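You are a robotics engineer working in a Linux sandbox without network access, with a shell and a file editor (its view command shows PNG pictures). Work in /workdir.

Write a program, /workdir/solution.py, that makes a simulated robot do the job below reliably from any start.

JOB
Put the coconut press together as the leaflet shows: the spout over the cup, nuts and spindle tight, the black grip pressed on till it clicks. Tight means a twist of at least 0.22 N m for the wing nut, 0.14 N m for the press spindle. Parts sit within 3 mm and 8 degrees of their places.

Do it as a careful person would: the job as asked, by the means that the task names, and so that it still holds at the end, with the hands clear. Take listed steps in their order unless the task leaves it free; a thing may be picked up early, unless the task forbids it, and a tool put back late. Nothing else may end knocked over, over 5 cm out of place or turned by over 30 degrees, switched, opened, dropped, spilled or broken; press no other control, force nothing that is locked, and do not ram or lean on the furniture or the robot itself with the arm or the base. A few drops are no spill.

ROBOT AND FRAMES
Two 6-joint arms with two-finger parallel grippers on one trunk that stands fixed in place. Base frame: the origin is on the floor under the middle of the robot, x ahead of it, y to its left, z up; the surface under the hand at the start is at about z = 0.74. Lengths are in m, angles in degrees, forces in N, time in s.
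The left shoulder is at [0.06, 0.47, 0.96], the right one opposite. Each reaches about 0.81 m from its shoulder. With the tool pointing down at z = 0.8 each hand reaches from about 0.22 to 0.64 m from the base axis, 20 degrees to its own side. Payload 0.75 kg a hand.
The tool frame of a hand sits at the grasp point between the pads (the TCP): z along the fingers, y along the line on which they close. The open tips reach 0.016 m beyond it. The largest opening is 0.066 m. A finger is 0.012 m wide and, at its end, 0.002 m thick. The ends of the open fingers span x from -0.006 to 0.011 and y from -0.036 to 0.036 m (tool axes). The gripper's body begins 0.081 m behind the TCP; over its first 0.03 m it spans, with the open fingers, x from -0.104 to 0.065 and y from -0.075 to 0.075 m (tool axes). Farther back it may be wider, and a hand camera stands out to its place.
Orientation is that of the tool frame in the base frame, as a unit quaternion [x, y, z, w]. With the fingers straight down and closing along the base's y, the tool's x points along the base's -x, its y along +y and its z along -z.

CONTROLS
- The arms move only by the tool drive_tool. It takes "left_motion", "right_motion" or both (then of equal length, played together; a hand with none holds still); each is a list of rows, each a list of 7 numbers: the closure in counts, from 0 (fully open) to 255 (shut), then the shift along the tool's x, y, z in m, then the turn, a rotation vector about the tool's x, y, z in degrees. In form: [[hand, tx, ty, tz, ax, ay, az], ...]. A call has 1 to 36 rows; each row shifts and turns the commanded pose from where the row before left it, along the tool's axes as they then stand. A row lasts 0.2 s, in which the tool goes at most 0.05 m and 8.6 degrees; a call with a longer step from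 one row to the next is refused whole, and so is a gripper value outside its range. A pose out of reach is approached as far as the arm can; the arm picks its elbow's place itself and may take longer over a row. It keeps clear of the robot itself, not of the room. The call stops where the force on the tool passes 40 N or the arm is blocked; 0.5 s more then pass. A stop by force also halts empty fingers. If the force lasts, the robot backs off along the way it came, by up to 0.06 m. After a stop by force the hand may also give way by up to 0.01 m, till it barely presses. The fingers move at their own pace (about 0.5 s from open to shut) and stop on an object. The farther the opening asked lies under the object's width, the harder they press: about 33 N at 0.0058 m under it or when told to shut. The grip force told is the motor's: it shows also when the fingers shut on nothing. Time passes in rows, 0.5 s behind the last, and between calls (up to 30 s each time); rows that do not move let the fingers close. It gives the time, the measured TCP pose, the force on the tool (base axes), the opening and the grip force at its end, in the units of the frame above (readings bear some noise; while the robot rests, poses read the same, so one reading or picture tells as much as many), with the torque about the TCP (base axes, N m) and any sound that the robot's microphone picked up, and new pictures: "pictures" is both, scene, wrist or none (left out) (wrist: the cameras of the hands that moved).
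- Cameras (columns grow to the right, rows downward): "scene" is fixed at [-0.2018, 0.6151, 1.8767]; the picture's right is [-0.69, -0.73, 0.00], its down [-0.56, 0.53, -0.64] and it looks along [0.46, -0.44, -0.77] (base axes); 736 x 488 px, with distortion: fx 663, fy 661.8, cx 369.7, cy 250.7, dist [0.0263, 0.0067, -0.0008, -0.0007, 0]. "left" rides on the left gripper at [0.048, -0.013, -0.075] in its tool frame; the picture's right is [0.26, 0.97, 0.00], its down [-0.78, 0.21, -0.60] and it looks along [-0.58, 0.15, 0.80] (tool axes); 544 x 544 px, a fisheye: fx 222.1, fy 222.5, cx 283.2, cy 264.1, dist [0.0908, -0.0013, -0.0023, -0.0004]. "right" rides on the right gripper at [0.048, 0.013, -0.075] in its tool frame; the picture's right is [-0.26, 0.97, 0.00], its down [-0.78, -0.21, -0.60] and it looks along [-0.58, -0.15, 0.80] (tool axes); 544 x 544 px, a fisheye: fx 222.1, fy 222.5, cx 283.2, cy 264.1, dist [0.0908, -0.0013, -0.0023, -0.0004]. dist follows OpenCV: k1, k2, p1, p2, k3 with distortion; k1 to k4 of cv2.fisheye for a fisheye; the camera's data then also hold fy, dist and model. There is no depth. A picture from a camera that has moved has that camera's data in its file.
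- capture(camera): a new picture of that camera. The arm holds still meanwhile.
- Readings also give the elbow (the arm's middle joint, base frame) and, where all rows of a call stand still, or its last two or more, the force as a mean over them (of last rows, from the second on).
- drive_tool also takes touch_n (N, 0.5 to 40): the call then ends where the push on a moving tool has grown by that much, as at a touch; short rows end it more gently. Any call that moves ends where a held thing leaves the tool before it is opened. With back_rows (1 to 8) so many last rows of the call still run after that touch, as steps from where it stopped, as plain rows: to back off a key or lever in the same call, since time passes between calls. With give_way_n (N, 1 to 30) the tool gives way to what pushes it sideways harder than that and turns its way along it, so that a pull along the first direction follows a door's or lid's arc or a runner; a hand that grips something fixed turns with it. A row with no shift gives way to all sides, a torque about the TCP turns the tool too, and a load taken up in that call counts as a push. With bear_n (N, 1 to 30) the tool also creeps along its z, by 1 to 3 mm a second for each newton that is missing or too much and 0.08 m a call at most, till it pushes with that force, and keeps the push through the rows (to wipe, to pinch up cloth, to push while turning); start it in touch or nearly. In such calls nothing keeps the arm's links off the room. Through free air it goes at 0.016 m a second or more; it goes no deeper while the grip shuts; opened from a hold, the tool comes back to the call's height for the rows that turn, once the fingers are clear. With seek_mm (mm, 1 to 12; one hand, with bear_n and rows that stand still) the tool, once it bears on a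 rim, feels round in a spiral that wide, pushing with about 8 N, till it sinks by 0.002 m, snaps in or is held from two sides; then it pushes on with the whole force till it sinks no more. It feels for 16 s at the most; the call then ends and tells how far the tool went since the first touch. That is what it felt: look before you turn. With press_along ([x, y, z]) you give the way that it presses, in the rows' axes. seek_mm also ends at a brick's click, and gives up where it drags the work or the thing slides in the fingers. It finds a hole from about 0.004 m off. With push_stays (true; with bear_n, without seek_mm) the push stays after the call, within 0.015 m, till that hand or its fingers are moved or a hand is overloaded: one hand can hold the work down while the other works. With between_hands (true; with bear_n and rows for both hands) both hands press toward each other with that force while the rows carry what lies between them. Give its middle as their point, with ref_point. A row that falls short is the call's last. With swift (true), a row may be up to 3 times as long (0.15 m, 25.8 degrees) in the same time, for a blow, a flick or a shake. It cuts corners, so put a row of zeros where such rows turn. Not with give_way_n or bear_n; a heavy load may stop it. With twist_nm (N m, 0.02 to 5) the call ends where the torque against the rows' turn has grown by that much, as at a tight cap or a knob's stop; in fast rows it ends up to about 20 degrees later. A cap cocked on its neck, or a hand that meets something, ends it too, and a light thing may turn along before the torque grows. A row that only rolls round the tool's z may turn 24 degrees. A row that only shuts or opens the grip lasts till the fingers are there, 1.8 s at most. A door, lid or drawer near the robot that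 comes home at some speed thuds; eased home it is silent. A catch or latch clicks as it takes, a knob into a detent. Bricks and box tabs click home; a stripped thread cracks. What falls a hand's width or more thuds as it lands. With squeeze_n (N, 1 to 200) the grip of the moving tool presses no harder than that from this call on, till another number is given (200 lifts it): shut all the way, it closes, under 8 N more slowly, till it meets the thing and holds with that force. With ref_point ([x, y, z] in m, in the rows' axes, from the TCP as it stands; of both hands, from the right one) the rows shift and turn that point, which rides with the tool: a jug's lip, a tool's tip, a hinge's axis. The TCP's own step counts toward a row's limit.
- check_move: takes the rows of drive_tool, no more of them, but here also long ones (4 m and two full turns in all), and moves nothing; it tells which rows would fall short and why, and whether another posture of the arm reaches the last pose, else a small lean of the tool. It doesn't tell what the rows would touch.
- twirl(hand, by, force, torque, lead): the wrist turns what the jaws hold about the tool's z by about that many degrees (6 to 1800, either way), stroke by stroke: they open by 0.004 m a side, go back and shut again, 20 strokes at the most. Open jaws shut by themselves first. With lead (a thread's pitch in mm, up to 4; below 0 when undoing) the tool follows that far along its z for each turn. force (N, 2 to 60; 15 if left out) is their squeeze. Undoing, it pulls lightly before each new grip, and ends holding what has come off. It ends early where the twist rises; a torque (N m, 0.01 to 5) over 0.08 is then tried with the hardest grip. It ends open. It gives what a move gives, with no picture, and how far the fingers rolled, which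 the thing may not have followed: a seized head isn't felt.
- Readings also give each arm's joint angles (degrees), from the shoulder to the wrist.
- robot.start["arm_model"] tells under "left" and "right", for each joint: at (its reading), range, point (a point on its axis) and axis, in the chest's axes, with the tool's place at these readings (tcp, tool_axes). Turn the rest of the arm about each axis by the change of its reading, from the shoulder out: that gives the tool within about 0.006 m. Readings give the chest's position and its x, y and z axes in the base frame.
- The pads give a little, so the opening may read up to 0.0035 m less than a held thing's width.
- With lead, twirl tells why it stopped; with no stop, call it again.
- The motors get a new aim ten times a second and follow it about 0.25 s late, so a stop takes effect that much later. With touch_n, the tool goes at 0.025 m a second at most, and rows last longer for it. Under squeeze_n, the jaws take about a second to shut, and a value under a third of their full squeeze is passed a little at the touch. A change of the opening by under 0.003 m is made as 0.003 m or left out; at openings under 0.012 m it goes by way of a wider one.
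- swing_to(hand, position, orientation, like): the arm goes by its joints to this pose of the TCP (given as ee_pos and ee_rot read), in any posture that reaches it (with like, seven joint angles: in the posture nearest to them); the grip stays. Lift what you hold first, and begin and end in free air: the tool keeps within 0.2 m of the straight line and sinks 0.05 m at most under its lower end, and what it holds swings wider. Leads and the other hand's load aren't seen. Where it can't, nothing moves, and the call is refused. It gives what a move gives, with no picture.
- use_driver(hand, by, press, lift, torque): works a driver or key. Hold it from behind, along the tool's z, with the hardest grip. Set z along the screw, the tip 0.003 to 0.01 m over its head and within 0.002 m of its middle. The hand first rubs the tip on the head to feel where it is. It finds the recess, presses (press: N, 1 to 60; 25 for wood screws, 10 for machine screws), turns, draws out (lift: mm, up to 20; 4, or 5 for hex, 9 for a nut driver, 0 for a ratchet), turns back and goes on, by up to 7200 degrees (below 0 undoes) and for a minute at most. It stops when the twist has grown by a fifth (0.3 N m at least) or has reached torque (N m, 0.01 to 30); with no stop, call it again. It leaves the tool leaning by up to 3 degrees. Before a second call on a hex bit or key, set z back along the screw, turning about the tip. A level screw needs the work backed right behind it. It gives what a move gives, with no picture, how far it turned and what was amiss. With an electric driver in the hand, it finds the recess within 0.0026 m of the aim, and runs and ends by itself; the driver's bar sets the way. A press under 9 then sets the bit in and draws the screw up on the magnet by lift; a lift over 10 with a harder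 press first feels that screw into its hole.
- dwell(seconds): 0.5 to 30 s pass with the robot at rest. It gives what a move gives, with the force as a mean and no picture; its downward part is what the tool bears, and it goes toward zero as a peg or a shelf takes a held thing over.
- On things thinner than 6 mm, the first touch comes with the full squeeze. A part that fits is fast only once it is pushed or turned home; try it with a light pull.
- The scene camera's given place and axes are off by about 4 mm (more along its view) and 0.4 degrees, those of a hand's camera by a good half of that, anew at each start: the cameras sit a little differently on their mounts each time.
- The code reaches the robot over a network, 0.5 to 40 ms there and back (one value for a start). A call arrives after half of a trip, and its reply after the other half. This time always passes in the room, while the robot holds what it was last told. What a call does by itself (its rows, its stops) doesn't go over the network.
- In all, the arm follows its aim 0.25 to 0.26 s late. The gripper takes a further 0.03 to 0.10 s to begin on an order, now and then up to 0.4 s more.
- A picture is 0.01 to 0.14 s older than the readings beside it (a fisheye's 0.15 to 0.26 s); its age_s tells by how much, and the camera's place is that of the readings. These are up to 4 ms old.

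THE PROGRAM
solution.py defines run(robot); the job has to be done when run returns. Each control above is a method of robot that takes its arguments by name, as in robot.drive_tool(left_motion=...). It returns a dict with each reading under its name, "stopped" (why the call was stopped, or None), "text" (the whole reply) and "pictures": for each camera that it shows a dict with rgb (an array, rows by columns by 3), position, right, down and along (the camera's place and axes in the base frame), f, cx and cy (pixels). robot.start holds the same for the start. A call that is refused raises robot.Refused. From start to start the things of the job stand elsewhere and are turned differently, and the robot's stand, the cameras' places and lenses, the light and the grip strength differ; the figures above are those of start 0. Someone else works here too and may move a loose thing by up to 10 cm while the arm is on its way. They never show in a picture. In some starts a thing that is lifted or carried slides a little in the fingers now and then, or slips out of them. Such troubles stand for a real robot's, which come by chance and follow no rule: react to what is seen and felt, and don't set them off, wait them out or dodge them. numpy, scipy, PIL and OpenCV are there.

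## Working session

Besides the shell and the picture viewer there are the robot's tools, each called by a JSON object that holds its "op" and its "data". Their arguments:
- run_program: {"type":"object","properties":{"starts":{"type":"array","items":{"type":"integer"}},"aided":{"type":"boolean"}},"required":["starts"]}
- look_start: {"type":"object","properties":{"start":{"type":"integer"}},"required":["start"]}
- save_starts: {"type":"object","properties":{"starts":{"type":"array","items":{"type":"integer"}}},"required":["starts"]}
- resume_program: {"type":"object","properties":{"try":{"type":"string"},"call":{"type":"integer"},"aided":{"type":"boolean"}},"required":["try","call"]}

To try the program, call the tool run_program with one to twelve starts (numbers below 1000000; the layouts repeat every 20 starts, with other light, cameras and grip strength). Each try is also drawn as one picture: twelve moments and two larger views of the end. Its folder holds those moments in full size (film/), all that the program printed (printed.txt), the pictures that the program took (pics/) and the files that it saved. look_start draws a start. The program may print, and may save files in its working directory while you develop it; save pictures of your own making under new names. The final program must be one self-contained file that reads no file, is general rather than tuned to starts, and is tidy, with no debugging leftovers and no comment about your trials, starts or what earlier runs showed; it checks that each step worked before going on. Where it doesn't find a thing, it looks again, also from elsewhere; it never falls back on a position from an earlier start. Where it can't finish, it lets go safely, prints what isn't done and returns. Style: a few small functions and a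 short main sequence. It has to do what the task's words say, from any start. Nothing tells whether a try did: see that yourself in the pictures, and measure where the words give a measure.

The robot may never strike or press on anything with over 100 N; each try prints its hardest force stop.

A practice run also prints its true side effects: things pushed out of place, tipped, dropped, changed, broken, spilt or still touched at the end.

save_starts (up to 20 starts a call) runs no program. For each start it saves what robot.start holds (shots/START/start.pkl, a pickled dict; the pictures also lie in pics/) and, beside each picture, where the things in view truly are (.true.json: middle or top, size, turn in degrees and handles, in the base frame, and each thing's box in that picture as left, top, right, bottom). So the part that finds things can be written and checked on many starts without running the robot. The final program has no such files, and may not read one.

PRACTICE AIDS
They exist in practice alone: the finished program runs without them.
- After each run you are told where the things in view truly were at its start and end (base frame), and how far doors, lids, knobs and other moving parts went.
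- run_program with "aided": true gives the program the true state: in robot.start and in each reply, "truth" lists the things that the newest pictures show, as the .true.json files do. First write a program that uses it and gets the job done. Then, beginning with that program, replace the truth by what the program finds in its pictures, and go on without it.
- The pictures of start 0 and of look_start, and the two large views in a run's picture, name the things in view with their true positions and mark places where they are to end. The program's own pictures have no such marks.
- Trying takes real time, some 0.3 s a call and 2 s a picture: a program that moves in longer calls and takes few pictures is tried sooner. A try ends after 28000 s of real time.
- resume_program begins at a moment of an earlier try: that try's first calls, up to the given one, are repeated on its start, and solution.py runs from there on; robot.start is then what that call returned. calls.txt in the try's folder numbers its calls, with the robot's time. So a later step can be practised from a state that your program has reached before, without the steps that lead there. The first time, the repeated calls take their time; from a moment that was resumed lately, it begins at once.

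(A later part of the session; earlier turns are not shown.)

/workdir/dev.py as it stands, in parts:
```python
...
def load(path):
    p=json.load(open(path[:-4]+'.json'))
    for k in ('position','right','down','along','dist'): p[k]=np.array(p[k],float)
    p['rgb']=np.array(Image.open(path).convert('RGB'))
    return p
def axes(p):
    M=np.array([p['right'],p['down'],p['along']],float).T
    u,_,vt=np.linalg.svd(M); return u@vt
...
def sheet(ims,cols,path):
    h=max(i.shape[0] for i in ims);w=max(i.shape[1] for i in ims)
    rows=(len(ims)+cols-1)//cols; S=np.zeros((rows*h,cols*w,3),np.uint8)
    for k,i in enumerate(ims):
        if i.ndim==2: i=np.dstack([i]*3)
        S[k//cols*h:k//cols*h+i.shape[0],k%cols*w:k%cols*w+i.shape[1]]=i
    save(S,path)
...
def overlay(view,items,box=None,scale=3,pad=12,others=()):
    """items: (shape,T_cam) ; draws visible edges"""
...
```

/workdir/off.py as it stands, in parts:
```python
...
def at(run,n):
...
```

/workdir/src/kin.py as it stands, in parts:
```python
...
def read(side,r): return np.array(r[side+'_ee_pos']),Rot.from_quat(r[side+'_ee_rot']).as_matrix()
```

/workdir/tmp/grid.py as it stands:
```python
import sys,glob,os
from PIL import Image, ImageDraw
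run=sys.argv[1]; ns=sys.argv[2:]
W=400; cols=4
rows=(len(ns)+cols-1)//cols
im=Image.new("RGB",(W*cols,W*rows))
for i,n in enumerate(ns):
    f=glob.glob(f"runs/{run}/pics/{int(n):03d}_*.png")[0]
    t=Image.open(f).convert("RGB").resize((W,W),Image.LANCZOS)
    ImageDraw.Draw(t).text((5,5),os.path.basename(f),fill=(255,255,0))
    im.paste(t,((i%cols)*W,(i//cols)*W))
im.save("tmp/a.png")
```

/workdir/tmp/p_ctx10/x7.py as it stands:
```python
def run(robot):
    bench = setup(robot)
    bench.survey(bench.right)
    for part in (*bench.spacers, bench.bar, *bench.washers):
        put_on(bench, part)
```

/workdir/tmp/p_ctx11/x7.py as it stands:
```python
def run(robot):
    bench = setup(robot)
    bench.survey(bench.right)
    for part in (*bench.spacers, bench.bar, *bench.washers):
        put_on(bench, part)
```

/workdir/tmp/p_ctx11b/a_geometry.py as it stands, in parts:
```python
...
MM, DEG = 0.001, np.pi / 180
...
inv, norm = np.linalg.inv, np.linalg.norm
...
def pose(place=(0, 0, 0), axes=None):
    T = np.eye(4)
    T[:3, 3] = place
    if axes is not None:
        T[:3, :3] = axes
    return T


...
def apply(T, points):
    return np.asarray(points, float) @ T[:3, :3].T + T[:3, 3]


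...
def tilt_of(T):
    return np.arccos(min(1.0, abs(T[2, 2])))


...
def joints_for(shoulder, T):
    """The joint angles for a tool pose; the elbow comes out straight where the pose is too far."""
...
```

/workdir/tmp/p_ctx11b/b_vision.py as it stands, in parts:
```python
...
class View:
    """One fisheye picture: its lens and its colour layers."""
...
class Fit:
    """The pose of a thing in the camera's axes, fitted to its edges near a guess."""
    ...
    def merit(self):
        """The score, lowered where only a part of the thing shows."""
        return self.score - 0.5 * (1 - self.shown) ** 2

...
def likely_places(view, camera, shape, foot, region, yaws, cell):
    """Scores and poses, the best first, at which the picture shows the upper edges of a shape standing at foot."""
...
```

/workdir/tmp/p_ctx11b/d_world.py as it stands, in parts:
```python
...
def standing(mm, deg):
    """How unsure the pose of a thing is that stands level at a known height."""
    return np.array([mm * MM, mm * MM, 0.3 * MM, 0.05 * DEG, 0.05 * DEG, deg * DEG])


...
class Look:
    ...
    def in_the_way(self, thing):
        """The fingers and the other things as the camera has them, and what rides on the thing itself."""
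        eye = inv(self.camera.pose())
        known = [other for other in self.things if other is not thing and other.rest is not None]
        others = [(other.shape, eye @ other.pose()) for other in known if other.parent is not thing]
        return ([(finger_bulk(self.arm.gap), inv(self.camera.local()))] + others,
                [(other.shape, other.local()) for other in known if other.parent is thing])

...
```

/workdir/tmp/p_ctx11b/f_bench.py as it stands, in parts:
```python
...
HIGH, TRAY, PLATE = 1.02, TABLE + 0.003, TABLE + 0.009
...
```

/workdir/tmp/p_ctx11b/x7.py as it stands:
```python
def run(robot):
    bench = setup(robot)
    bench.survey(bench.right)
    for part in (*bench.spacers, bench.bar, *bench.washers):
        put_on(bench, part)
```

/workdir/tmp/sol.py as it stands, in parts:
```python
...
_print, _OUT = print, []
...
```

```bash
cd /workdir; cat p/g_frame.py p/i_screw.py; cat build.py
```

```text
from f_bench import *
# ---------------------------------------------------------------- drawing the frame within reach

GYRATION = 0.088
CORNERS = np.array([0.1 + 0.09j, 0.1 - 0.09j, -0.1 + 0.09j, -0.1 - 0.09j])
FEET = 0.8 * CORNERS
POSTS = np.array([-POST + 0.03j, POST + 0.03j])


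def on_table(T):
    """A level pose as a complex place and a yaw."""
    return complex(*T[:2, 3]), yaw_of(T)


def free_strip(bench):
    """The table between the trays: its right and left sides, and its far end."""
    left, right = tray_rim(bench.trays[bench.left]), tray_rim(bench.trays[bench.right])
    far = max(left[:, 0].max(), right[:, 0].max())
    return right[right[:, 0] < 0.5, 1].max() + 0.003, left[left[:, 0] < 0.5, 1].min() - 0.003, far


def crowding(strip, place, yaw):
    """How much the frame at these poses comes too near the trays or the leaflet."""
    (low, high, far), corners = strip, place[..., None] + np.exp(1j * yaw)[..., None] * CORNERS
    excess = [(low + 0.015 - corners.imag.min(-1)) / 0.005, (corners.imag.max(-1) + 0.015 - high) / 0.005,
              (corners.real.max(-1) + 0.01 - far) / 0.01]
    return np.sum(np.maximum(0, excess) ** 2, 0)


def overhang(bench, place, yaw):
    """How much the frame's feet come too near the table's edge."""
    feet = place[..., None] + np.exp(1j * yaw)[..., None] * FEET
    return (np.maximum(0, bench.edge + 0.01 - feet.real.min(-1)) / 0.005) ** 2


def awkwardness(bench, place, yaw):
    """How ill the frame stands for the right arm to reach over its posts and for the left one to load it."""
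    left, right = (complex(*arm.shoulder[:2]) for arm in (bench.left, bench.right))
    posts = place[..., None] + np.exp(1j * yaw)[..., None] * POSTS
    excess = [(abs(posts - right).max(-1) - 0.51) / 0.012, (abs(posts.mean(-1) - left) - 0.57) / 0.03,
              (abs(wrapped(yaw - 167 * DEG)) - 15 * DEG) / (5 * DEG), (0.32 - place.real) / 0.01]
    return np.sum(np.maximum(0, excess) ** 2, 0) + overhang(bench, place, yaw)


def dragged(place, yaw, post, step):
    """Where the frame gets to when a post is pulled by a step, both given in the frame's axes."""
    spin = (np.conj(post) * step).imag / (GYRATION ** 2 + abs(post) ** 2)
    return place + np.exp(1j * (yaw + spin / 2)) * (step - 1j * spin * post) * np.sinc(spin / 2 / np.pi), yaw + spin


def best_stand(bench, strip, yaw):
    """The least cost at which the frame can stand on the strip, and a good place and yaw near this yaw."""
    xs, ys = np.arange(0.32, 0.4, 0.005), np.arange(*strip[:2], 0.003)
    x, y, yaws = np.meshgrid(xs, ys, np.radians(np.arange(150, 186, 3)))
    places = x + 1j * y
    costs = awkwardness(bench, places, yaws) + crowding(strip, places, yaws)
    best = np.argmin(costs + abs(wrapped(yaws - yaw)))
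    return costs.min(), places.flat[best], yaws.flat[best]


def next_pull(bench, leeway, stalled):
    """The post and the step that begin the best pair of pulls, or None where the frame stands well enough."""
    strip, (place, yaw) = free_strip(bench), map(np.array, on_table(bench.frame.pose()))
    least, goal, goal_yaw = best_stand(bench, strip, yaw)
    if awkwardness(bench, place, yaw) < 1.5 * least + leeway:
        return None
    steps = np.outer([0.008, 0.016, 0.03, 0.045, 0.06, 0.08], np.exp(1j * np.radians(np.arange(0, 360, 15))))
    post, step = (grid.ravel() for grid in np.meshgrid(POSTS, steps))
    cost = 0.0
    for weight in (0.5, 1):
        way = [dragged(place[..., None], yaw[..., None], post, share * step) for share in (0, 0.5, 1)]
        reach = np.max([abs(p + np.exp(1j * a) * post - complex(*bench.right.shoulder[:2])) for p, a in way], 0)
        place, yaw = way[-1]
        left = np.hypot(abs(place - goal), 0.15 * wrapped(yaw - goal_yaw))
        risk = sum(crowding(strip, *at) + overhang(bench, *at) for at in way[1:])
        cost = (np.array(cost)[..., None] + weight * left + 0.003 * risk
                + 0.02 * (np.maximum(0, reach - 0.66) / 0.03) ** 2 + (reach > 0.73))
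    alike = sum((post == its_post) & (abs(np.angle(step / its_step)) < 40 * DEG) for its_post, its_step in stalled)
    first = np.argmin(cost.min(1) + 0.012 * alike)
    return post[first], step[first]


def hold_on_post(bench, post, step):
    """The right hand's easiest hold on the post, in the frame's axes, and the frame's poses along the pull."""
    arm, (place, yaw) = bench.right, on_table(bench.frame.pose())
    way = [dragged(place, yaw, post, share * step) for share in np.linspace(0, 1, int(abs(step) / 0.002) + 1)]
    frames = [flat(p.real, p.imag, TABLE, a) for p, a in way]
    others = apply(frames[0], bench.frame.skin[abs(bench.frame.skin[:, 0] - post.real) > 0.02])

    def cost(hold):
        first, last = frames[0] @ hold, frames[-1] @ hold
        along = abs(hold[:2, 1] @ [step.real, step.imag]) / abs(step)
        taking = hardship(arm, [raised(first, 0.105), first], 0.04, others)
        return taking + strain(arm, last) + strain(arm, raised(last, 0.105)) - 3 * along

    hold = min((pointing((post.real, post.imag, 0.13), facing, lean * DEG) @ pose(-0.004 * X)
                for facing in np.radians(np.arange(0, 360, 10)) for lean in (33, 42, 52)), key=cost)
    print("   hold lean %.0f cost %.1f" % (tilt_of(hold) / DEG, cost(hold)))  # debug
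    if cost(hold) > HOPELESS:
        raise Trouble("the frame's posts are out of reach")
    return hold, frames


def haul(arm, path):
    """Leads the loaded hand along a path, a little at a time, and eases off at its end or at a stop."""
    slack = arm.aim - arm.q
    arm.preload(slack + arm.spring(arm.q, 9 * unit(path[1][:3, 3] - path[0][:3, 3])))
    for _ in range(15):
        nearest = int(np.argmin([norm(T[:3, 3] - arm.pose()[:3, 3]) for T in path]))
        if nearest >= len(path) - 3 or arm.glide(path[min(nearest + 8, len(path) - 1)], 0.015):
            break
    arm.preload(slack)


def pull_frame(bench, post, step):
    """Takes a post and pulls it by about the step; the hand ends over the post."""
    arm, frame = bench.right, bench.frame
    hold, frames = hold_on_post(bench, post, step)
    arm.open_to(0.045)
    travel(arm, raised(frame.pose() @ hold, 0.105), 0.975)
    frame.loosen(standing(2, 1))
    if not bench.look(arm).sees(frame):
        return
    arm.move(frame.pose() @ hold, 0.02)
    arm.settle(frame.pose() @ hold, 0.002, 0.003)
    arm.shut()
    report(bench, arm, "holds", frame.pose() @ hold)  # debug
    start, begun = frame.pose(), arm.pose()
    if arm.gap > 0.005:
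        haul(arm, [start @ inv(frames[0]) @ T @ inv(start) @ begun for T in frames])
    moved = start[:3, :3].T @ (arm.pose() - begun)[:3, 3]
    spin = dragged(*on_table(start), post, complex(*moved[:2]))[1] - yaw_of(start)
    place, yaw = dragged(*on_table(start), post, complex(*moved[:2]) * np.exp(-0.5j * spin))
    frame.put(None, flat(place.real, place.imag, TABLE, yaw), standing(6, 4))
    report(bench, arm, "relaxed")  # debug
    arm.open_to(0.045)
    arm.move(drawn_in(arm, at_height(arm.pose(), 0.975)), 0.025)


def draw_frame_near(bench):
    """Pulls the heavy frame by its posts till both arms can work on it; pulls like those that stalled are shunned."""
    stalled = []
    for done in range(25):
        before, pull = bench.frame.pose(), next_pull(bench, 2.5 + max(0, done - 12), stalled)
        print("PULL", pull and np.round(np.array(pull) * 1e3), np.array(free_strip(bench)) * 1e3)  # debug
        if pull is None:
            return
        post, step = pull
        pull_frame(bench, post, step)
        if not bench.look(bench.right).sees(bench.frame):
            bench.find_frame(bench.right, bench.frame.pose()[:2, 3])
        if norm(apply(bench.frame.pose() - before, (post.real, post.imag, 0))) < abs(step) / 3:
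            stalled.append(pull)
        report(bench, bench.right, "after pull")  # debug
    raise Trouble("the frame does not come within reach")
from h_place import *
# ---------------------------------------------------------------- screwing and pressing

def stroke(arm, aim):
    """Turns the wrist forward, by small steps where that gets hard; tells whether the twist has reached aim."""
    for _ in range(6):
        if arm.q[5] < 115 * DEG and arm.roll(min(120 * DEG - arm.q[5], 200 * DEG), 6, twist_nm=0.08):
            twists = [0.0]
            while len(twists) < 20 and arm.q[5] < 160 * DEG and not arm.roll(2 * DEG):
                twists.append(arm.twist())
                print("      j5 %.1f lag %.1f Tz %.2f gap %.1f" % (arm.q[5] / DEG, (arm.aim - arm.q)[5] / DEG, arm.twist(), arm.gap * 1e3), arm.force())  # debug
                if np.mean(twists[-2:]) >= aim:
                    return True
    return False


def see_on_thread(bench, part, height):
    """Opens the hand and sees how the part stands on its thread, about that high over its seat."""
    seat = inv(bench.frame.pose()) @ seat_of(bench, part)
    part.arm.open_to(part.width + 0.013)
    part.put(bench.frame, raised(seat, height), standing(0.2, 8) + np.r_[0.0007 * Z, 0, 0, 0])
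    look = bench.look(part.arm)
    see_frame(bench, look)
    return look.sees_turned(part, 0.35)


def wound_back(part):
    """The tool's pose on the part that leaves the wrist the longest stroke."""
    return min((level(part.pose()) @ T @ part.turning_grip for T in turns(part.period)),
               key=lambda T: (part.arm.reading_for(T)[5] + 155 * DEG) % (2 * np.pi))


def take_again(part):
    """Turns the open hand back, centres it on the part and takes hold."""
    arm, goal = part.arm, wound_back(part)
    arm.roll(arm.reading_for(goal)[5] - arm.q[5])
    arm.settle(goal, 0.001, 0.002, (0, 0, 0.008), 10)
    if part.fork:
        arm.open_to(part.fork)
    else:
        arm.shut()


def take_from_above(bench, part, turned):
    """Changes a slanting grip on a part, which stays standing on its thread, for one that can turn it."""
    release(bench, part, turned, part.drop)
    withdraw(bench, part)
    bench.go(part.arm, backed(wound_back(part), 0.03))
    see_on_thread(bench, part, part.drop)
    take_again(part)


def screw_tight(bench, part, turned):
    """Starts a part on its thread and turns it, stroke by stroke, till it is down and tight."""
    arm, missed = part.arm, 0
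    sink(bench, part, turned, 0, 4)
    if tilt_of(arm.pose()) > 20 * DEG:
        take_from_above(bench, part, turned)
    for _ in range(25):
        height, start = off_seat(bench, part)[2], arm.q[5]
        report(bench, arm, "begins j5 %.0f" % (start / DEG))  # debug
        tight = stroke(arm, part.twist)
        report(bench, arm, "stroke tight %s j5 %.0f" % (tight, arm.q[5] / DEG))  # debug
        seen = see_on_thread(bench, part, max(0, height - part.pitch * (arm.q[5] - start) / (2 * np.pi)))
        print("   height %.1f yaw %.0f" % (off_seat(bench, part)[2] * 1e3, yaw_of(part.pose()) / DEG), _truth_of(part))  # debug
        missed = 0 if seen else missed + 1
        part.fast |= seen and off_seat(bench, part)[2] < part.drop / 2
        if missed > 1 and not part.fast:
            part.forget()
            raise Trouble(f"the {part.name} is no longer on its thread")
        if tight and off_seat(bench, part)[2] < 0.003:
            withdraw(bench, part)
            return
        take_again(part)
    raise Trouble(f"the {part.name} does not get tight")


def press_home(bench, part, turned):
    """Pushes a part onto its seat, harder and harder, till it clicks."""
    arm = part.arm
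    for _ in range(3):
        sink(bench, part, turned, -0.003, 4)
        slack, arm.heard = arm.aim - arm.q, ""
        for push in range(2, 26, 2):
            arm.preload(slack + arm.spring(arm.q, -push * Z))
            arm.drive([np.zeros(6)] * 3)
            report(bench, arm, "push %d" % push)  # debug
            part.fast = "snap" in arm.heard or "click" in arm.heard
            if part.fast or arm.force()[2] > 33 or arm.reply["stopped"]:
                break
        arm.preload(slack)
        if part.fast:
            return let_go(bench, part, turned)
        arm.move(raised(arm.pose(), part.entry + 0.01), 0.008)
        insert(bench, part, turned)
    raise Trouble(f"the {part.name} does not click")


"""python3 build.py [p/xN.py] [debug] [ck=runs/../ck_N.pkl]  ->  solution.py"""
import sys,re,glob,base64,zlib
files=sorted(f for f in glob.glob('/workdir/p/[a-y]_*.py'))
main=[a for a in sys.argv[1:] if a.endswith('.py') and '=' not in a]
if main: files=[f for f in files if not f.endswith('_main.py')]+main
s=''.join(re.sub(r'^from [a-z]_\w+ import \*\n','',open(f).read(),flags=re.M) for f in files).rstrip()+'\n'
ck=[a[3:] for a in sys.argv[1:] if a.startswith('ck=')]
if 'debug' in sys.argv or ck:
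    s=s.replace('bench = Bench(robot)','bench = setup(robot)')
    s+='\n\nRESUME = %r\n'%(base64.b64encode(zlib.compress(open(ck[0],'rb').read())).decode() if ck else None)+open('/workdir/p/zz_debug.py').read()
else:
    s=re.sub(r'^.*# debug\n','',s,flags=re.M)
out=[a[4:] for a in sys.argv[1:] if a.startswith('out=')]
open(out[0] if out else '/workdir/solution.py','w').write(s); print(len(s.splitlines()),'lines')
```

```bash
cd /workdir; python3 tmp/grid.py 047_start123 91 103 106 113 115 123 131 135 138 140 143; cat off.py; ls runs/047_start123; ls runs | tail -12
```

```text
"""offline: from off import *; b,look=at('012_start12',417)"""
from dev import *
import os,subprocess
subprocess.run('python3 build.py p/x7.py debug out=tmp/sol.py',shell=True,stdout=subprocess.DEVNULL)
exec(open('/workdir/tmp/sol.py').read())
class _F:
    Refused=Exception; n=0
    def __init__(s,start): s.start=start
_cache={}
def at(run,n):
    global SPY
    if run not in _cache: _cache[run]=logpics(run)
    s,L,P=_cache[run]; e=P[n]; SPY=_F(s); SPY.n=n
    b=Bench(SPY); restore(b,e['state']); arm=getattr(b,e['side'])
    look=Look.__new__(Look); look.arm,look.camera,look.things,look.belief=arm,arm.camera,[b.frame]+b.parts,arm.belief
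    look.view=View(dict(e['reply']['pictures'][e['side']],rgb=np.array(Image.open(e['file']).convert('RGB'))))
    TRUTH['now']=e['reply'].get('truth') or []
    return b,look
def ov(look,things,scale=500,box=None,fingers=False):
    eye=inv(look.camera.pose()); items=[(t.shape,eye@t.pose()) for t in things]
    if fingers: return overlay(look.view,items+[(finger_outline(look.arm.gap),inv(look.camera.local()))],box=box,scale=scale)
    return overlay(look.view,items,box=box,scale=scale,others=[(finger_bulk(look.arm.gap),inv(look.camera.local()))])
_dbg=print
def print(*a,**k):
    if not (a and isinstance(a[0],str) and a[0].startswith("   ")): _print(*a,**k)
calls.txt
film
film.png
pics
printed.txt
solution.py
044_start116
044_start117
044_start118
045_start118
046_start118
047_start119
047_start120
047_start121
047_start122
047_start123
047_start124
047_start125
```

View /workdir/tmp/a.png

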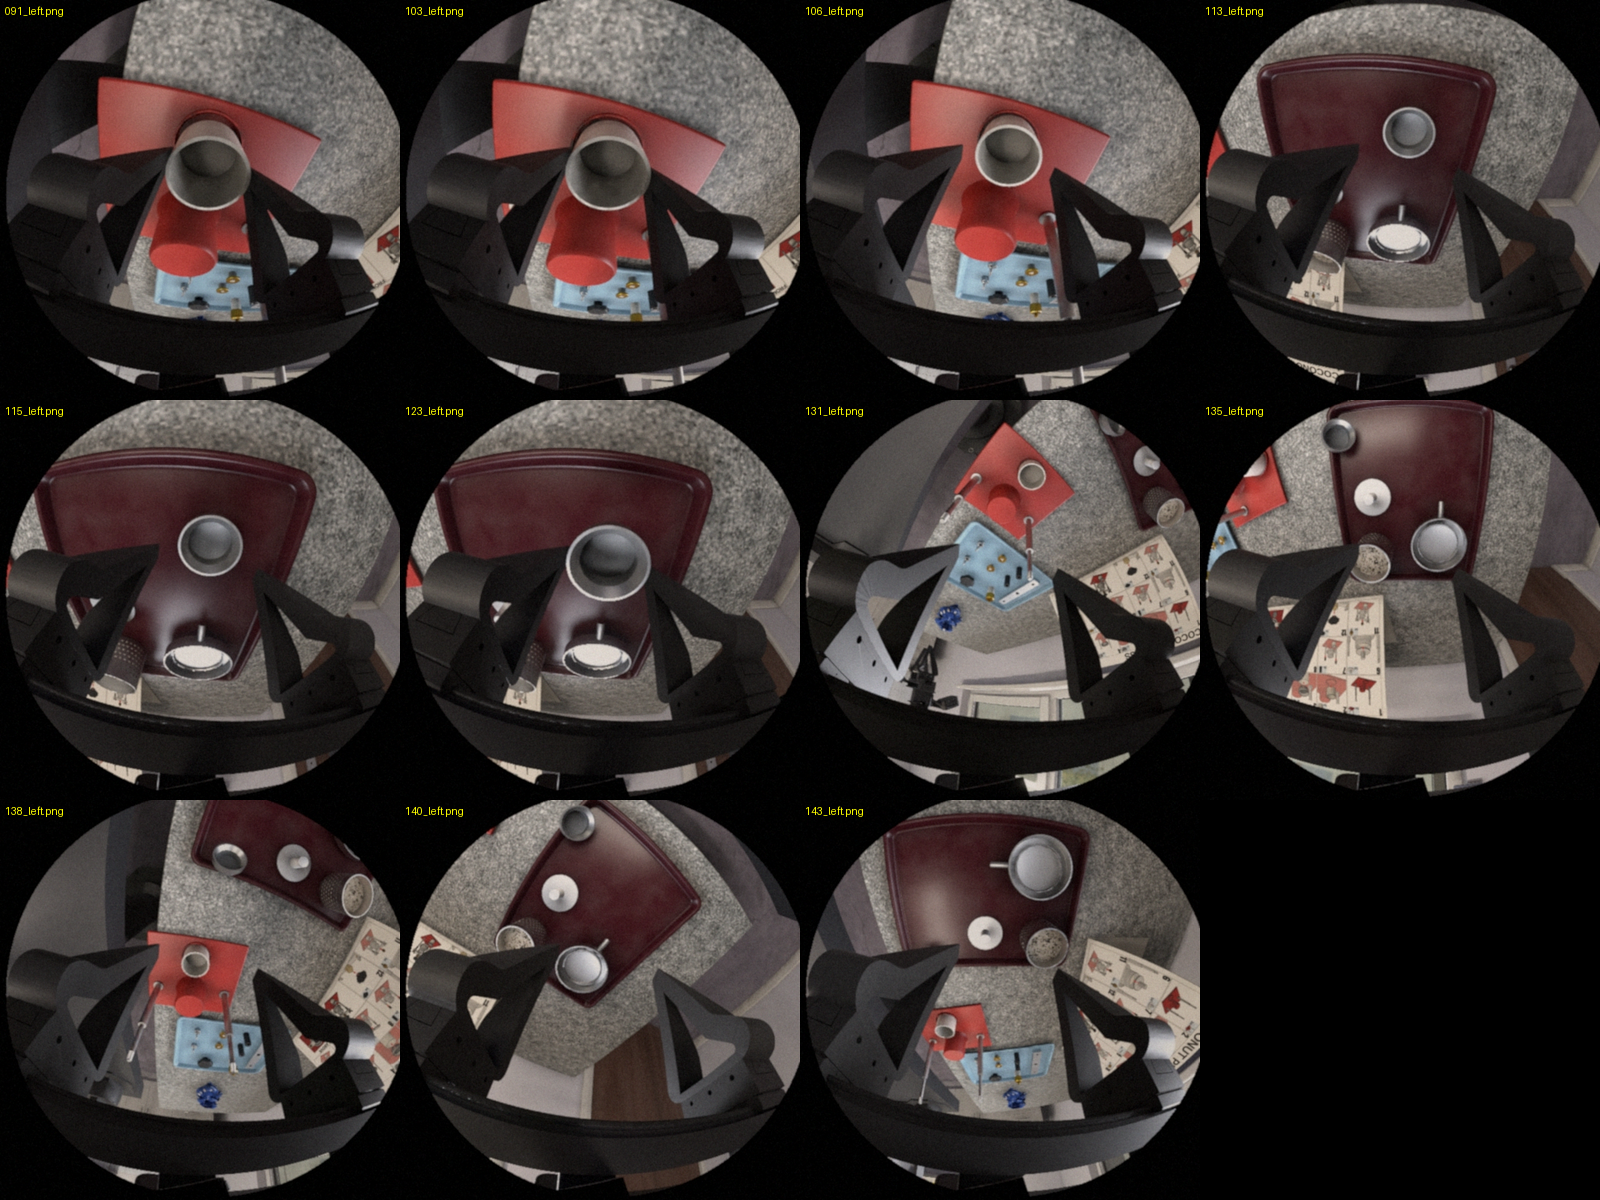

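```bash
cd /workdir; cat p/x16.py; cat p/x14.py; cp -r p tmp/p_ctx12; python3 build.py debug
```

```text
from i_screw import *


_bring, _dropped = bring, set()


def bring(bench, part, turned):
    if id(part) not in _dropped:
        _dropped.add(id(part))
        arm, rng = part.arm, np.random.default_rng(SPY.n)
        arm.move(raised(arm.pose(), rng.uniform(0, 0.02)) @ pose(rng.normal(size=3) * [0.005, 0.005, 0], turn(Y * rng.uniform(-8, 8) * DEG)))
        arm.open_to(min(OPEN, part.width + 0.005))
        arm.drive([np.zeros(6)] * 4)
        arm.shut()
        bench.look(arm)
        print("JUDGE dropped", SPY.n, part.name, _truth_of(part))
    _bring(bench, part, turned)


def run(robot):
    bench = Bench(robot)
    bench.park(bench.left)
    bench.survey(bench.right)
    for part in (*bench.spacers, bench.bar, *bench.washers):
        mount(bench, part, let_go)
    mount(bench, bench.spindle, screw_tight)
from i_screw import *


def true_of(name, near):
    key = name.split()[-1]
    same = [t for t in TRUTH.get("now", []) if key in t["name"] and "tray" not in t["name"]]
    return min(same, key=lambda t: norm(np.array(t["centre"][:2]) - near[:2])) if same else None


def run(robot):
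    bench = Bench(robot)
    rng = np.random.default_rng(int(abs(robot.start["left_ee_pos"][1]) * 1e4))
    for arm in (bench.left, bench.right):
        arm.move(drawn_in(arm, at_height(arm.pose(), HIGH + 0.01)))
    bench.find_tray(bench.left)
    bench.find_frame(bench.right)
    bench.find_tray(bench.right)
    orders = {bench.right: [bench.star, bench.nuts[0], bench.nuts[1], *bench.washers, bench.bar, bench.spindle, *bench.spacers],
              bench.left: [bench.cup, bench.strainer, bench.pan, bench.plunger, bench.basket]}
    for arm, parts in orders.items():
        bench.survey(arm)
        for part in parts:
            try:
                if part.rest is None:
                    continue
                points = bench.obstacles(but=part)
                grips = [T @ g for g in part.grips[:2] for T in turns(part.period)]
                grip = grips[easiest(arm, [way_to_grip(level(part.pose()) @ g) for g in grips], part.width + 0.024, points)[1]]
                pick(bench, part, grip)
                up, tip = rng.uniform(0.02, 0.08), rng.uniform(-6, 6)
                arm.move(raised(arm.pose(), up) @ pose(rng.normal(size=3) * [0.005, 0.005, 0], turn(Y * tip * DEG)))
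                near = part.pose()[:3, 3]
                arm.open_to(min(OPEN, part.width + 0.006))
                arm.drive([np.zeros(6)] * 8)
                part.forget()
                arm.open_to(OPEN)
                bench.go(arm, overview(arm, bench.trays[arm][:2, 3], 0.31, 0), 0.96)
                bench.look(arm)
                t = true_of(part.name, near)
                print("JUDGE", SPY.n, part.name, "fall %.0f tip %.0f" % ((near[2] - part.foot) * 1e3, tip), (np.array(t["centre"]) - near)[:2] * 1e3, t["centre"], t["yaw"], t["tilt"], t["foot_top_z"])
                if t["tilt"] > 5:
                    for swivel in (0, 70):
                        bench.go(arm, overview(arm, t["centre"], 0.19, swivel * DEG), 0.9)
                        bench.look(arm)
            except (Trouble, TypeError) as trouble:
                print("JUDGE", part.name, trouble)
                arm.open_to(OPEN)
                arm.move(drawn_in(arm, raised(arm.pose(), 0.05)))
        bench.park(arm)
2028 lines
```

{"op": "run_program", "data": {"starts": [123], "aided": true}}

```text
start 123: the program ran to its end; ended at 1787 s after 944 calls; force stops 0; side effects: none; picture: runs/048_start123/film.png
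truly, at the start (base frame, m): press frame middle [0.46, 0.016, 0.842], turned -172.0 degrees; milk cup middle [0.343, 0.263, 0.764], turned -95.0 degrees; milk strainer middle [0.364, 0.376, 0.755], turned -95.0 degrees; drip pan middle [0.531, 0.362, 0.757], turned -95.0 degrees; press basket middle [0.547, 0.236, 0.778], turned -95.0 degrees; plunger middle [0.446, 0.25, 0.762], turned -95.0 degrees; post spacer middle [0.501, -0.178, 0.763], turned -89.0 degrees; post spacer middle [0.502, -0.233, 0.763], turned -89.0 degrees; cross bar middle [0.577, -0.262, 0.75], turned -89.0 degrees; thick washer middle [0.431, -0.179, 0.757], turned -89.0 degrees; thick washer middle [0.432, -0.234, 0.757], turned -89.0 degrees; wing nut middle [0.356, -0.186, 0.754], turned -89.0 degrees; wing nut middle [0.357, -0.257, 0.754], turned -89.0 degrees; press spindle middle [0.503, -0.323, 0.776], turned -89.0 degrees; star grip middle [0.408, -0.335, 0.757], turned -89.0 degrees; fittings tray middle [0.467, -0.264, 0.755], turned -89.0 degrees
truly, at the end (base frame, m): press frame middle [0.33, -0.028, 0.842], turned -180.0 degrees; milk strainer middle [0.328, 0.026, 0.792], turned -80.0 degrees; drip pan middle [0.329, -0.045, 0.819], turned -180.0 degrees; press basket middle [0.329, -0.057, 0.85], turned 146.0 degrees; plunger middle [0.328, -0.057, 0.882], turned 24.0 degrees; post spacer middle [0.405, -0.058, 0.895], turned 136.0 degrees; post spacer middle [0.255, -0.059, 0.895], turned -43.0 degrees; cross bar middle [0.329, -0.058, 0.922], turned -180.0 degrees; thick washer middle [0.406, -0.058, 0.931], turned -150.0 degrees; thick washer middle [0.255, -0.059, 0.931], turned -149.0 degrees; wing nut middle [0.405, -0.058, 0.944], turned -55.0 degrees;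 wing nut middle [0.255, -0.059, 0.944], turned -58.0 degrees; press spindle middle [0.329, -0.058, 0.934], turned -43.0 degrees; star grip middle [0.329, -0.058, 0.968], turned -45.0 degrees; basket tray middle [0.454, 0.317, 0.748], turned -95.0 degrees; fittings tray middle [0.466, -0.265, 0.755], turned -89.0 degrees
The press is put together.
calls 944 cpu 97
```

```bash
cd /workdir; grep -h JUDGE runs/*/printed.txt | cut -c1-170 | sort -k3,4 | awk '{print}' | head -120; grep -l JUDGE runs/*/printed.txt; sed -n 120,145p runs/047_start123/calls.txt
```

```text
JUDGE [[ 0.    1.    0.    0.47]
JUDGE [[ 0.    1.    0.    0.47]
JUDGE dropped 301 spacer ('TRUE', [0.537, -0.271, 0.753], -66.0, 90, [0.74, 0.766])
JUDGE dropped 376 spacer ('TRUE', [0.495, -0.372, 0.753], -10.0, 90, [0.742, 0.764])
JUDGE dropped 458 cross bar ('TRUE', [0.576, -0.368, 0.75], -91.0, 0, [0.743, 0.757])
JUDGE dropped 526 washer ('TRUE', [0.418, -0.304, 0.745], -88.0, 0, [0.743, 0.747])
JUDGE dropped 611 washer ('TRUE', [0.42, -0.31, 0.745], -83.0, 0, [0.743, 0.747])
JUDGE dropped 678 spindle ('TRUE', [0.608, -0.325, 0.758], -168.0, 90, [0.738, 0.778])
JUDGE dropped 682 spindle ('TRUE', [0.452, -0.479, 0.758], 106.0, 90, [0.737, 0.779])
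JUDGE dropped 686 spindle ('TRUE', [0.447, -0.393, 0.758], 5.0, 90, [0.737, 0.779])
JUDGE dropped 687 spindle ('TRUE', [0.414, -0.388, 0.758], 179.0, 90, [0.741, 0.775])
JUDGE 319 basket fall 108 tip 4 [-2.75 -1.19] [0.547, 0.251, 0.778] -87.0 0 [0.743, 0.813]
JUDGE 325 basket fall 110 tip 1 [ -2.46 -11.14] [0.533, 0.262, 0.778] -95.0 0 [0.743, 0.813]
JUDGE 326 basket fall 61 tip 1 [-3.83 -7.06] [0.534, 0.285, 0.778] -99.0 0 [0.743, 0.813]
JUDGE 345 basket fall 94 tip 5 [-1.32 -0.98] [0.542, 0.237, 0.778] -93.0 0 [0.743, 0.813]
JUDGE 136 cross bar fall 106 tip 1 [-8.23  2.31] [0.566, -0.313, 0.75] -89.0 0 [0.743, 0.757]
JUDGE 140 cross bar fall 53 tip 3 [ 5.99 -2.7 ] [0.578, -0.272, 0.75] -89.0 0 [0.743, 0.757]
JUDGE 140 cross bar fall 90 tip 0 [9.17 1.14] [0.562, -0.314, 0.75] -87.0 0 [0.743, 0.757]
JUDGE 152 cross bar fall 109 tip -3 [2.99 8.54] [0.574, -0.258, 0.75] -89.0 0 [0.743, 0.757]
JUDGE 234 cup fall 75 tip 1 [-5.67  4.54] [0.333, 0.254, 0.764] -87.0 0 [0.743, 0.785]
JUDGE 240 cup fall 62 tip -3 [ 1.57 -0.84] [0.35, 0.311, 0.764] -100.0 0 [0.743, 0.785]
JUDGE 256 cup fall 67 tip -3 [ 2.69 -7.72] [0.342, 0.274, 0.764] -94.0 0 [0.743, 0.785]
JUDGE 260 cup fall 117 tip 2 [-2.95  1.48] [0.333, 0.269, 0.764] -96.0 0 [0.743, 0.785]
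JUDGE 271 drip pan fall 87 tip 1 [-15.38  -1.44] [0.518, 0.369, 0.757] -89.0 0 [0.743, 0.771]
JUDGE 287 drip pan fall 107 tip -1 [-12.7   -5.75] [0.537, 0.407, 0.757] -101.0 0 [0.743, 0.771]
JUDGE 304 drip pan fall 64 tip -5 [-13.77   0.72] [0.534, 0.359, 0.757] -95.0 0 [0.743, 0.771]
JUDGE drip pan the drip pan is no longer where it was
JUDGE 290 plunger fall 106 tip 2 [-1.61 -0.32] [0.445, 0.248, 0.762] -87.0 0 [0.743, 0.781]
JUDGE 304 plunger fall 76 tip 3 [ -1.64 -10.82] [0.434, 0.277, 0.762] -94.0 0 [0.743, 0.781]
JUDGE 307 plunger fall 80 tip 1 [-1.83 -4.2 ] [0.437, 0.295, 0.762] -101.0 0 [0.743, 0.781]
JUDGE 322 plunger fall 87 tip 1 [ 0.56 -0.44] [0.446, 0.254, 0.762] -96.0 0 [0.743, 0.781]
JUDGE 180 spacer fall 55 tip -2 [ 9.   -0.11] [0.476, -0.221, 0.763] -88.0 0 [0.743, 0.783]
JUDGE 186 spacer fall 79 tip 0 [-9.13  0.66] [0.492, -0.223, 0.763] -89.0 0 [0.743, 0.783]
JUDGE 190 spacer fall 70 tip -6 [34.6  11.29] [0.543, -0.17, 0.753] -59.0 90 [0.74, 0.766]
JUDGE 200 spacer fall 81 tip 0 [ 16.54 -20.12] [0.497, -0.31, 0.753] -159.0 90 [0.74, 0.766]
JUDGE 202 spacer fall 107 tip 3 [1.92 6.62] [0.5, -0.179, 0.763] -88.0 0 [0.743, 0.783]
JUDGE 210 spacer fall 85 tip 5 [-40.33 -21.52] [0.454, -0.305, 0.753] -53.0 90 [0.739, 0.767]
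JUDGE 215 spacer fall 78 tip -3 [14.15 26.7 ] [0.519, -0.204, 0.753] -25.0 90 [0.741, 0.765]
JUDGE 228 spacer fall 102 tip -1 [27.88 13.44] [0.533, -0.226, 0.753] -78.0 90 [0.74, 0.766]
JUDGE 157 spindle fall 95 tip 4 [15.52 45.21] [0.51, -0.328, 0.758] 105.0 90 [0.74, 0.776]
JUDGE 161 spindle fall 109 tip 2 [13.53  1.03] [0.491, -0.377, 0.776] -99.0 0 [0.746, 0.806]
JUDGE 163 spindle fall 83 tip 4 [ 40.08 -32.27] [0.543, -0.374, 0.758] -146.0 90 [0.741, 0.775]
JUDGE 179 spindle fall 95 tip -4 [0.36 4.14] [0.502, -0.324, 0.776] -90.0 0 [0.746, 0.806]
JUDGE 29 star grip fall 64 tip 4 [-1.45 -4.56] [0.403, -0.356, 0.757] -88.0 0 [0.743, 0.772]
JUDGE 29 star grip fall 73 tip -1 [6.51 6.2 ] [0.401, -0.342, 0.757] -89.0 0 [0.743, 0.772]
JUDGE 29 star grip fall 93 tip 1 [11.09  0.17] [0.398, -0.397, 0.757] -87.0 0 [0.743, 0.772]
JUDGE 30 star grip fall 95 tip -0 [-4.93 -0.81] [0.403, -0.377, 0.757] -90.0 0 [0.743, 0.772]
JUDGE 253 strainer fall 86 tip 5 [-4.85  1.84] [0.341, 0.37, 0.755] -87.0 0 [0.743, 0.767]
JUDGE 267 strainer fall 84 tip -3 [ 7.36 -1.26] [0.38, 0.44, 0.755] -101.0 0 [0.743, 0.767]
JUDGE 278 strainer fall 82 tip -2 [ 1.59 -8.99] [0.351, 0.393, 0.755] -94.0 0 [0.743, 0.767]
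JUDGE 281 strainer fall 71 tip 4 [-4.5   2.08] [0.36, 0.389, 0.755] -95.0 0 [0.743, 0.767]
JUDGE 116 washer fall 79 tip 2 [-13.72  -6.13] [0.408, -0.238, 0.745] -88.0 0 [0.743, 0.747]
JUDGE 119 washer fall 113 tip 6 [ 9.69 23.32] [0.439, -0.157, 0.745] 64.0 180 [0.743, 0.747]
JUDGE 120 washer fall 115 tip -5 [12.05  1.34] [0.416, -0.235, 0.757] -87.0 0 [0.755, 0.759]
JUDGE 121 washer fall 108 tip 3 [ 5.72 -0.19] [0.437, -0.189, 0.757] -88.0 0 [0.755, 0.759]
JUDGE 87 washer fall 72 tip -3 [-33.81 -13.13] [0.394, -0.291, 0.745] -47.0 180 [0.743, 0.747]
JUDGE 89 washer fall 80 tip 2 [32.3  -6.92] [0.447, -0.301, 0.745] -135.0 180 [0.743, 0.747]
JUDGE 92 washer fall 76 tip -1 [-11.69  23.35] [0.411, -0.212, 0.745] 177.0 180 [0.743, 0.747]
JUDGE 94 washer fall 77 tip 1 [-6.46 18.31] [0.424, -0.22, 0.745] 152.0 180 [0.743, 0.747]
JUDGE 48 wing nut fall 86 tip -5 [ 7.4  -1.22] [0.378, -0.266, 0.754] -89.0 0 [0.743, 0.765]
JUDGE 49 wing nut fall 114 tip -0 [-5.92 -0.71] [0.339, -0.31, 0.754] -89.0 0 [0.743, 0.765]
JUDGE 51 wing nut fall 108 tip 5 [6.12 7.09] [0.355, -0.254, 0.754] -89.0 0 [0.743, 0.765]
JUDGE 52 wing nut fall 90 tip -5 [10.48  0.11] [0.344, -0.315, 0.754] -87.0 0 [0.743, 0.765]
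JUDGE 67 wing nut fall 116 tip -2 [-6.91 -0.7 ] [0.348, -0.233, 0.754] -90.0 0 [0.743, 0.765]
JUDGE 70 wing nut fall 103 tip 3 [10.32  2.05] [0.347, -0.246, 0.754] -87.0 0 [0.743, 0.765]
JUDGE 70 wing nut fall 96 tip -6 [2.07 4.91] [0.364, -0.184, 0.754] -91.0 0 [0.743, 0.765]
JUDGE 72 wing nut fall 75 tip 1 [ 7.08 -2.04] [0.367, -0.193, 0.754] -89.0 0 [0.743, 0.765]
runs/030_start0/printed.txt
runs/030_start10/printed.txt
runs/030_start3/printed.txt
runs/030_start4/printed.txt
runs/035_start71/printed.txt
runs/036_start71/printed.txt
runs/038_start71/printed.txt
runs/039_start71/printed.txt
```

```bash
cd /workdir; cat dev.py | head -80; grep -n "PART" runs/048_start123/debug.txt | head -3; grep -n -E "CHECKPOINT" runs/048_start123/debug.txt | head; ls runs/048_start123/pics | head -30 | tr '\n' ' '; cat runs/047_start123/pics/135_left.json
```

```text
import numpy as np, cv2, json, pickle
from PIL import Image
def load(path):
    p=json.load(open(path[:-4]+'.json'))
    for k in ('position','right','down','along','dist'): p[k]=np.array(p[k],float)
    p['rgb']=np.array(Image.open(path).convert('RGB'))
    return p
def axes(p):
    M=np.array([p['right'],p['down'],p['along']],float).T
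    u,_,vt=np.linalg.svd(M); return u@vt
def proj_cam(p,Q):
    Q=np.asarray(Q,float); d=p['dist']
    if p['model']=='fisheye':
        r=np.hypot(Q[...,0],Q[...,1])+1e-12; th=np.arctan2(r,Q[...,2]); t2=th*th
        s=th*(1+t2*(d[0]+t2*(d[1]+t2*(d[2]+t2*d[3]))))/r
        x,y=Q[...,0]*s,Q[...,1]*s
    else:
        a,b=Q[...,0]/Q[...,2],Q[...,1]/Q[...,2]; r2=a*a+b*b
        k=1+r2*(d[0]+r2*(d[1]+r2*d[4]))
        x=a*k+2*d[2]*a*b+d[3]*(r2+2*a*a); y=b*k+d[2]*(r2+2*b*b)+2*d[3]*a*b
    return np.stack([p['f']*x+p['cx'],p['fy']*y+p['cy']],-1)
def proj(p,P): return proj_cam(p,(np.asarray(P,float)-p['position'])@axes(p))
def ray_cam(p,uv):
    uv=np.asarray(uv,float); x=(uv[...,0]-p['cx'])/p['f']; y=(uv[...,1]-p['cy'])/p['fy']; d=p['dist']
    if p['model']=='fisheye':
        rd=np.hypot(x,y)+1e-12; th=rd.copy()
        for _ in range(30):
            t2=th*th; th=rd/(1+t2*(d[0]+t2*(d[1]+t2*(d[2]+t2*d[3]))))
        return np.stack([x/rd*np.sin(th),y/rd*np.sin(th),np.cos(th)],-1)
    a,b=x,y
    for _ in range(10):
        r2=a*a+b*b;k=1+r2*(d[0]+r2*(d[1]+r2*d[4]))
        a,b=(x-2*d[2]*a*b-d[3]*(r2+2*a*a))/k,(y-d[2]*(r2+2*b*b)-2*d[3]*a*b)/k
    v=np.stack([a,b,np.ones_like(a)],-1); return v/np.linalg.norm(v,axis=-1,keepdims=True)
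def ray(p,uv): return ray_cam(p,uv)@axes(p).T
def hit(p,uv,z):
    d=ray(p,uv); return p['position']+d*((z-p['position'][2])/d[...,2])[...,None]
def virt(p,target,fov=40,n=800,up=(0,0,1)):
    a=np.asarray(target,float)-p['position']; a/=np.linalg.norm(a)
    r=np.cross(a,up); r/=np.linalg.norm(r); d=np.cross(a,r)
    t=np.tan(np.radians(fov/2))*np.linspace(-1,1,n); X,Y=np.meshgrid(t,t)
    uv=proj(p,p['position']+a+X[...,None]*r+Y[...,None]*d).astype(np.float32)
    return cv2.remap(p['rgb'],uv[...,0],uv[...,1],cv2.INTER_CUBIC)
def plane(p,o,ex,ey,w,h,s):
    X,Y=np.meshgrid(np.arange(w)*s,np.arange(h)*s)
    uv=proj(p,np.asarray(o)+X[...,None]*np.asarray(ex)+Y[...,None]*np.asarray(ey)).astype(np.float32)
    return cv2.remap(p['rgb'],uv[...,0],uv[...,1],cv2.INTER_CUBIC)
def save(im,path): Image.fromarray(np.ascontiguousarray(im)).save(path)
def sheet(ims,cols,path):
    h=max(i.shape[0] for i in ims);w=max(i.shape[1] for i in ims)
    rows=(len(ims)+cols-1)//cols; S=np.zeros((rows*h,cols*w,3),np.uint8)
    for k,i in enumerate(ims):
        if i.ndim==2: i=np.dstack([i]*3)
        S[k//cols*h:k//cols*h+i.shape[0],k%cols*w:k%cols*w+i.shape[1]]=i
    save(S,path)
def label(im,t):
    im=np.ascontiguousarray(im).copy(); cv2.putText(im,str(t),(4,16),0,0.55,(0,0,0),3); cv2.putText(im,str(t),(4,16),0,0.55,(255,255,0),1); return im
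import sys; sys.path.insert(0,'/workdir/p')
def overlay(view,items,box=None,scale=3,pad=12,others=()):
    """items: (shape,T_cam) ; draws visible edges"""
    import b_vision as vis
    pts=[]
    for sh,T in items:
        P,t,k,w,_=vis.visible_edges(view,sh,T,list(others)+[(s,U) for s,U in items if s is not sh]); pts.append(view.pixels(vis.apply(T,P)))
    allp=np.vstack(pts)
    if box is None:
        lo=np.maximum(allp.min(0)-pad,0).astype(int); hi=np.minimum(allp.max(0)+pad,543).astype(int); box=(*lo,*hi)
    x0,y0,x1,y1=box
    if scale>50: scale=scale/max(x1-x0,y1-y0)
    M=np.array([[scale,0,-x0*scale],[0,scale,-y0*scale]],float)
    im=cv2.warpAffine(view.pic['rgb'],M,(int((x1-x0)*scale),int((y1-y0)*scale)),flags=cv2.INTER_CUBIC)
    for p,c in zip(pts,[(0,255,0),(255,0,255),(0,255,255),(255,255,0)]*5):
        for q in p: cv2.circle(im,tuple(((q-[x0,y0])*scale*16).round().astype(int)),16,c,-1,cv2.LINE_AA,4)
    return im
def zoom(rgb,box,scale,gamma=1.0,grid=20):
    x0,y0,x1,y1=box
    M=np.array([[scale,0,-x0*scale],[0,scale,-y0*scale]],float)
    im=cv2.warpAffine(rgb,M,(int((x1-x0)*scale),int((y1-y0)*scale)),flags=cv2.INTER_CUBIC)
    im=(255*(im/255.)**gamma).astype(np.uint8)
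    if grid:
48:PART cup
73:PART strainer
111:PART drip pan
33:CHECKPOINT drawn 70 t=124
56:CHECKPOINT cup brought 95 t=176
72:CHECKPOINT cup 109 t=198
82:CHECKPOINT strainer brought 127 t=230
110:CHECKPOINT strainer 148 t=261
119:CHECKPOINT drip pan brought 166 t=298
135:CHECKPOINT drip pan 179 t=317
145:CHECKPOINT basket brought 198 t=356
177:CHECKPOINT basket 224 t=392
187:CHECKPOINT plunger brought 240 t=428
000_left.json 000_left.png 000_right.json 000_right.png 000_scene.json 000_scene.png 005_left.json 005_left.png 007_right.json 007_right.png 011_right.json 011_right.png 013_right.json 013_right.png 017_right.json 017_right.png 034_right.json 034_right.png 038_right.json 038_right.png 042_right.json 042_right.png 054_right.json 054_right.png 060_right.json 060_right.png 073_right.json 073_right.png 079_right.json 079_right.png {"position": [0.4345, 0.3152, 1.0531], "right": [0.0959, 0.9954, 0.0057], "down": [0.8085, -0.0812, 0.5828], "along": [0.5806, -0.0512, -0.8126], "f": 222.1, "cx": 283.2, "cy": 264.1, "fy": 222.5, "dist": [0.0908, -0.0013, -0.0023, -0.0004], "model": "fisheye", "age_s": 0.216}
```

```bash
cd /workdir; cat > tmp/t123.py <<'EOF'
exec(open("off.py").read())
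s,L=pickle.load(open('runs/048_start123/log.pkl','rb'))
n=max(e['n'] for e in L if 'state' in e and e['n']<=116)
b,look=at('048_start123',n)
arm=b.left
p0=s['pictures']['left']
read0=pose(s['left_ee_pos'],Rotation.from_quat(s['left_ee_rot']).as_matrix())
mount0=inv(read0)@pose(p0['position'],Rotation.from_matrix(np.array([p0['right'],p0['down'],p0['along']]).T).as_matrix())
def use(f):
    p=load(f); T=pose(p['position'],axes(p))@inv(mount0)
    arm.read=T; arm.q=joints_for(arm.shoulder,T); arm.gap=0.0652
    look.view=View(p)
if __name__=="__main__":
  ims=[]
  for k in (135,138,140):
    use(f'runs/047_start123/pics/{k}_left.png')
    part=b.strainer; part.rest=None
    eye=inv(look.camera.pose()); hiding=look.in_the_way(part)
    region=[(0.45-0.16,0.45+0.16),(0.317-0.13,0.317+0.13)]
    best=None
    for sc,place in likely_places(look.view,inv(eye),part.shape,TRAY+0.005,region,[0.0],0.0015)[:6]:
        out=[]
        for sl in (np.zeros(6),np.array([3*MM,3*MM,4*MM,14*DEG,14*DEG,0])):
            f=Fit(look.view,part.shape,eye@place,np.diag((standing(2.25,4)+sl)**2),*hiding)
            T=inv(eye)@f.T; out.append("%.2f %s tilt %.0f"%(f.merit(),(apply(T,[0,0,.012])*1e3).round(),tilt_of(T)/DEG))
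        _print(k,"%.2f"%sc,(place[:2,3]*1e3).round(),out)
        if best is None or f.merit()>best.merit(): best=f
    ims.append(overlay(look.view,[(part.shape,best.T)],scale=500))
  sheet(ims,3,'tmp/a.png')
EOF
python3 tmp/t123.py
```

```text
135 0.27 [443. 250.] ['0.11 [439. 248. 760.] tilt 0', '0.18 [438. 248. 764.] tilt 21']
135 0.23 [334. 208.] ['0.25 [332. 210. 760.] tilt 0', '0.35 [335. 210. 765.] tilt 21']
135 0.21 [550. 223.] ['-0.50 [550. 223. 760.] tilt 0', '-0.50 [550. 223. 760.] tilt 0']
135 0.20 [569. 235.] ['-0.50 [569. 234. 760.] tilt 0', '-0.50 [569. 234. 760.] tilt 2']
135 0.18 [586. 207.] ['0.17 [579. 211. 760.] tilt 0', '-0.50 [577. 211. 758.] tilt 13']
135 0.18 [599. 273.] ['0.14 [597. 271. 760.] tilt 0', '0.16 [593. 273. 758.] tilt 5']
138 0.33 [433. 243.] ['0.16 [430. 245. 760.] tilt 0', '0.23 [429. 248. 764.] tilt 15']
138 0.21 [599. 238.] ['-0.50 [599. 238. 760.] tilt 0', '-0.50 [599. 238. 760.] tilt 0']
138 0.20 [581. 234.] ['-0.50 [581. 234. 760.] tilt 0', '-0.50 [581. 234. 760.] tilt 0']
138 0.19 [580. 265.] ['0.09 [582. 264. 760.] tilt 0', '0.18 [583. 263. 763.] tilt 23']
138 0.19 [602. 255.] ['0.11 [602. 255. 760.] tilt 0', '0.12 [596. 260. 759.] tilt 17']
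138 0.19 [331. 207.] ['0.17 [331. 204. 760.] tilt 0', '0.26 [332. 211. 764.] tilt 11']
140 0.30 [334. 210.] ['0.25 [333. 210. 760.] tilt 0', '0.30 [333. 209. 760.] tilt 19']
140 0.25 [440. 250.] ['0.12 [443. 248. 760.] tilt 0', '0.20 [438. 248. 761.] tilt 13']
140 0.24 [598. 405.] ['0.21 [595. 402. 760.] tilt 0', '0.26 [594. 404. 758.] tilt 11']
140 0.20 [329. 202.] ['0.18 [330. 204. 760.] tilt 0', '0.31 [333. 209. 759.] tilt 19']
140 0.19 [596. 304.] ['0.09 [596. 304. 760.] tilt 0', '0.15 [596. 304. 761.] tilt 7']
140 0.18 [578. 205.] ['0.45 [577. 203. 760.] tilt 0', '0.50 [576. 202. 760.] tilt 10']
```

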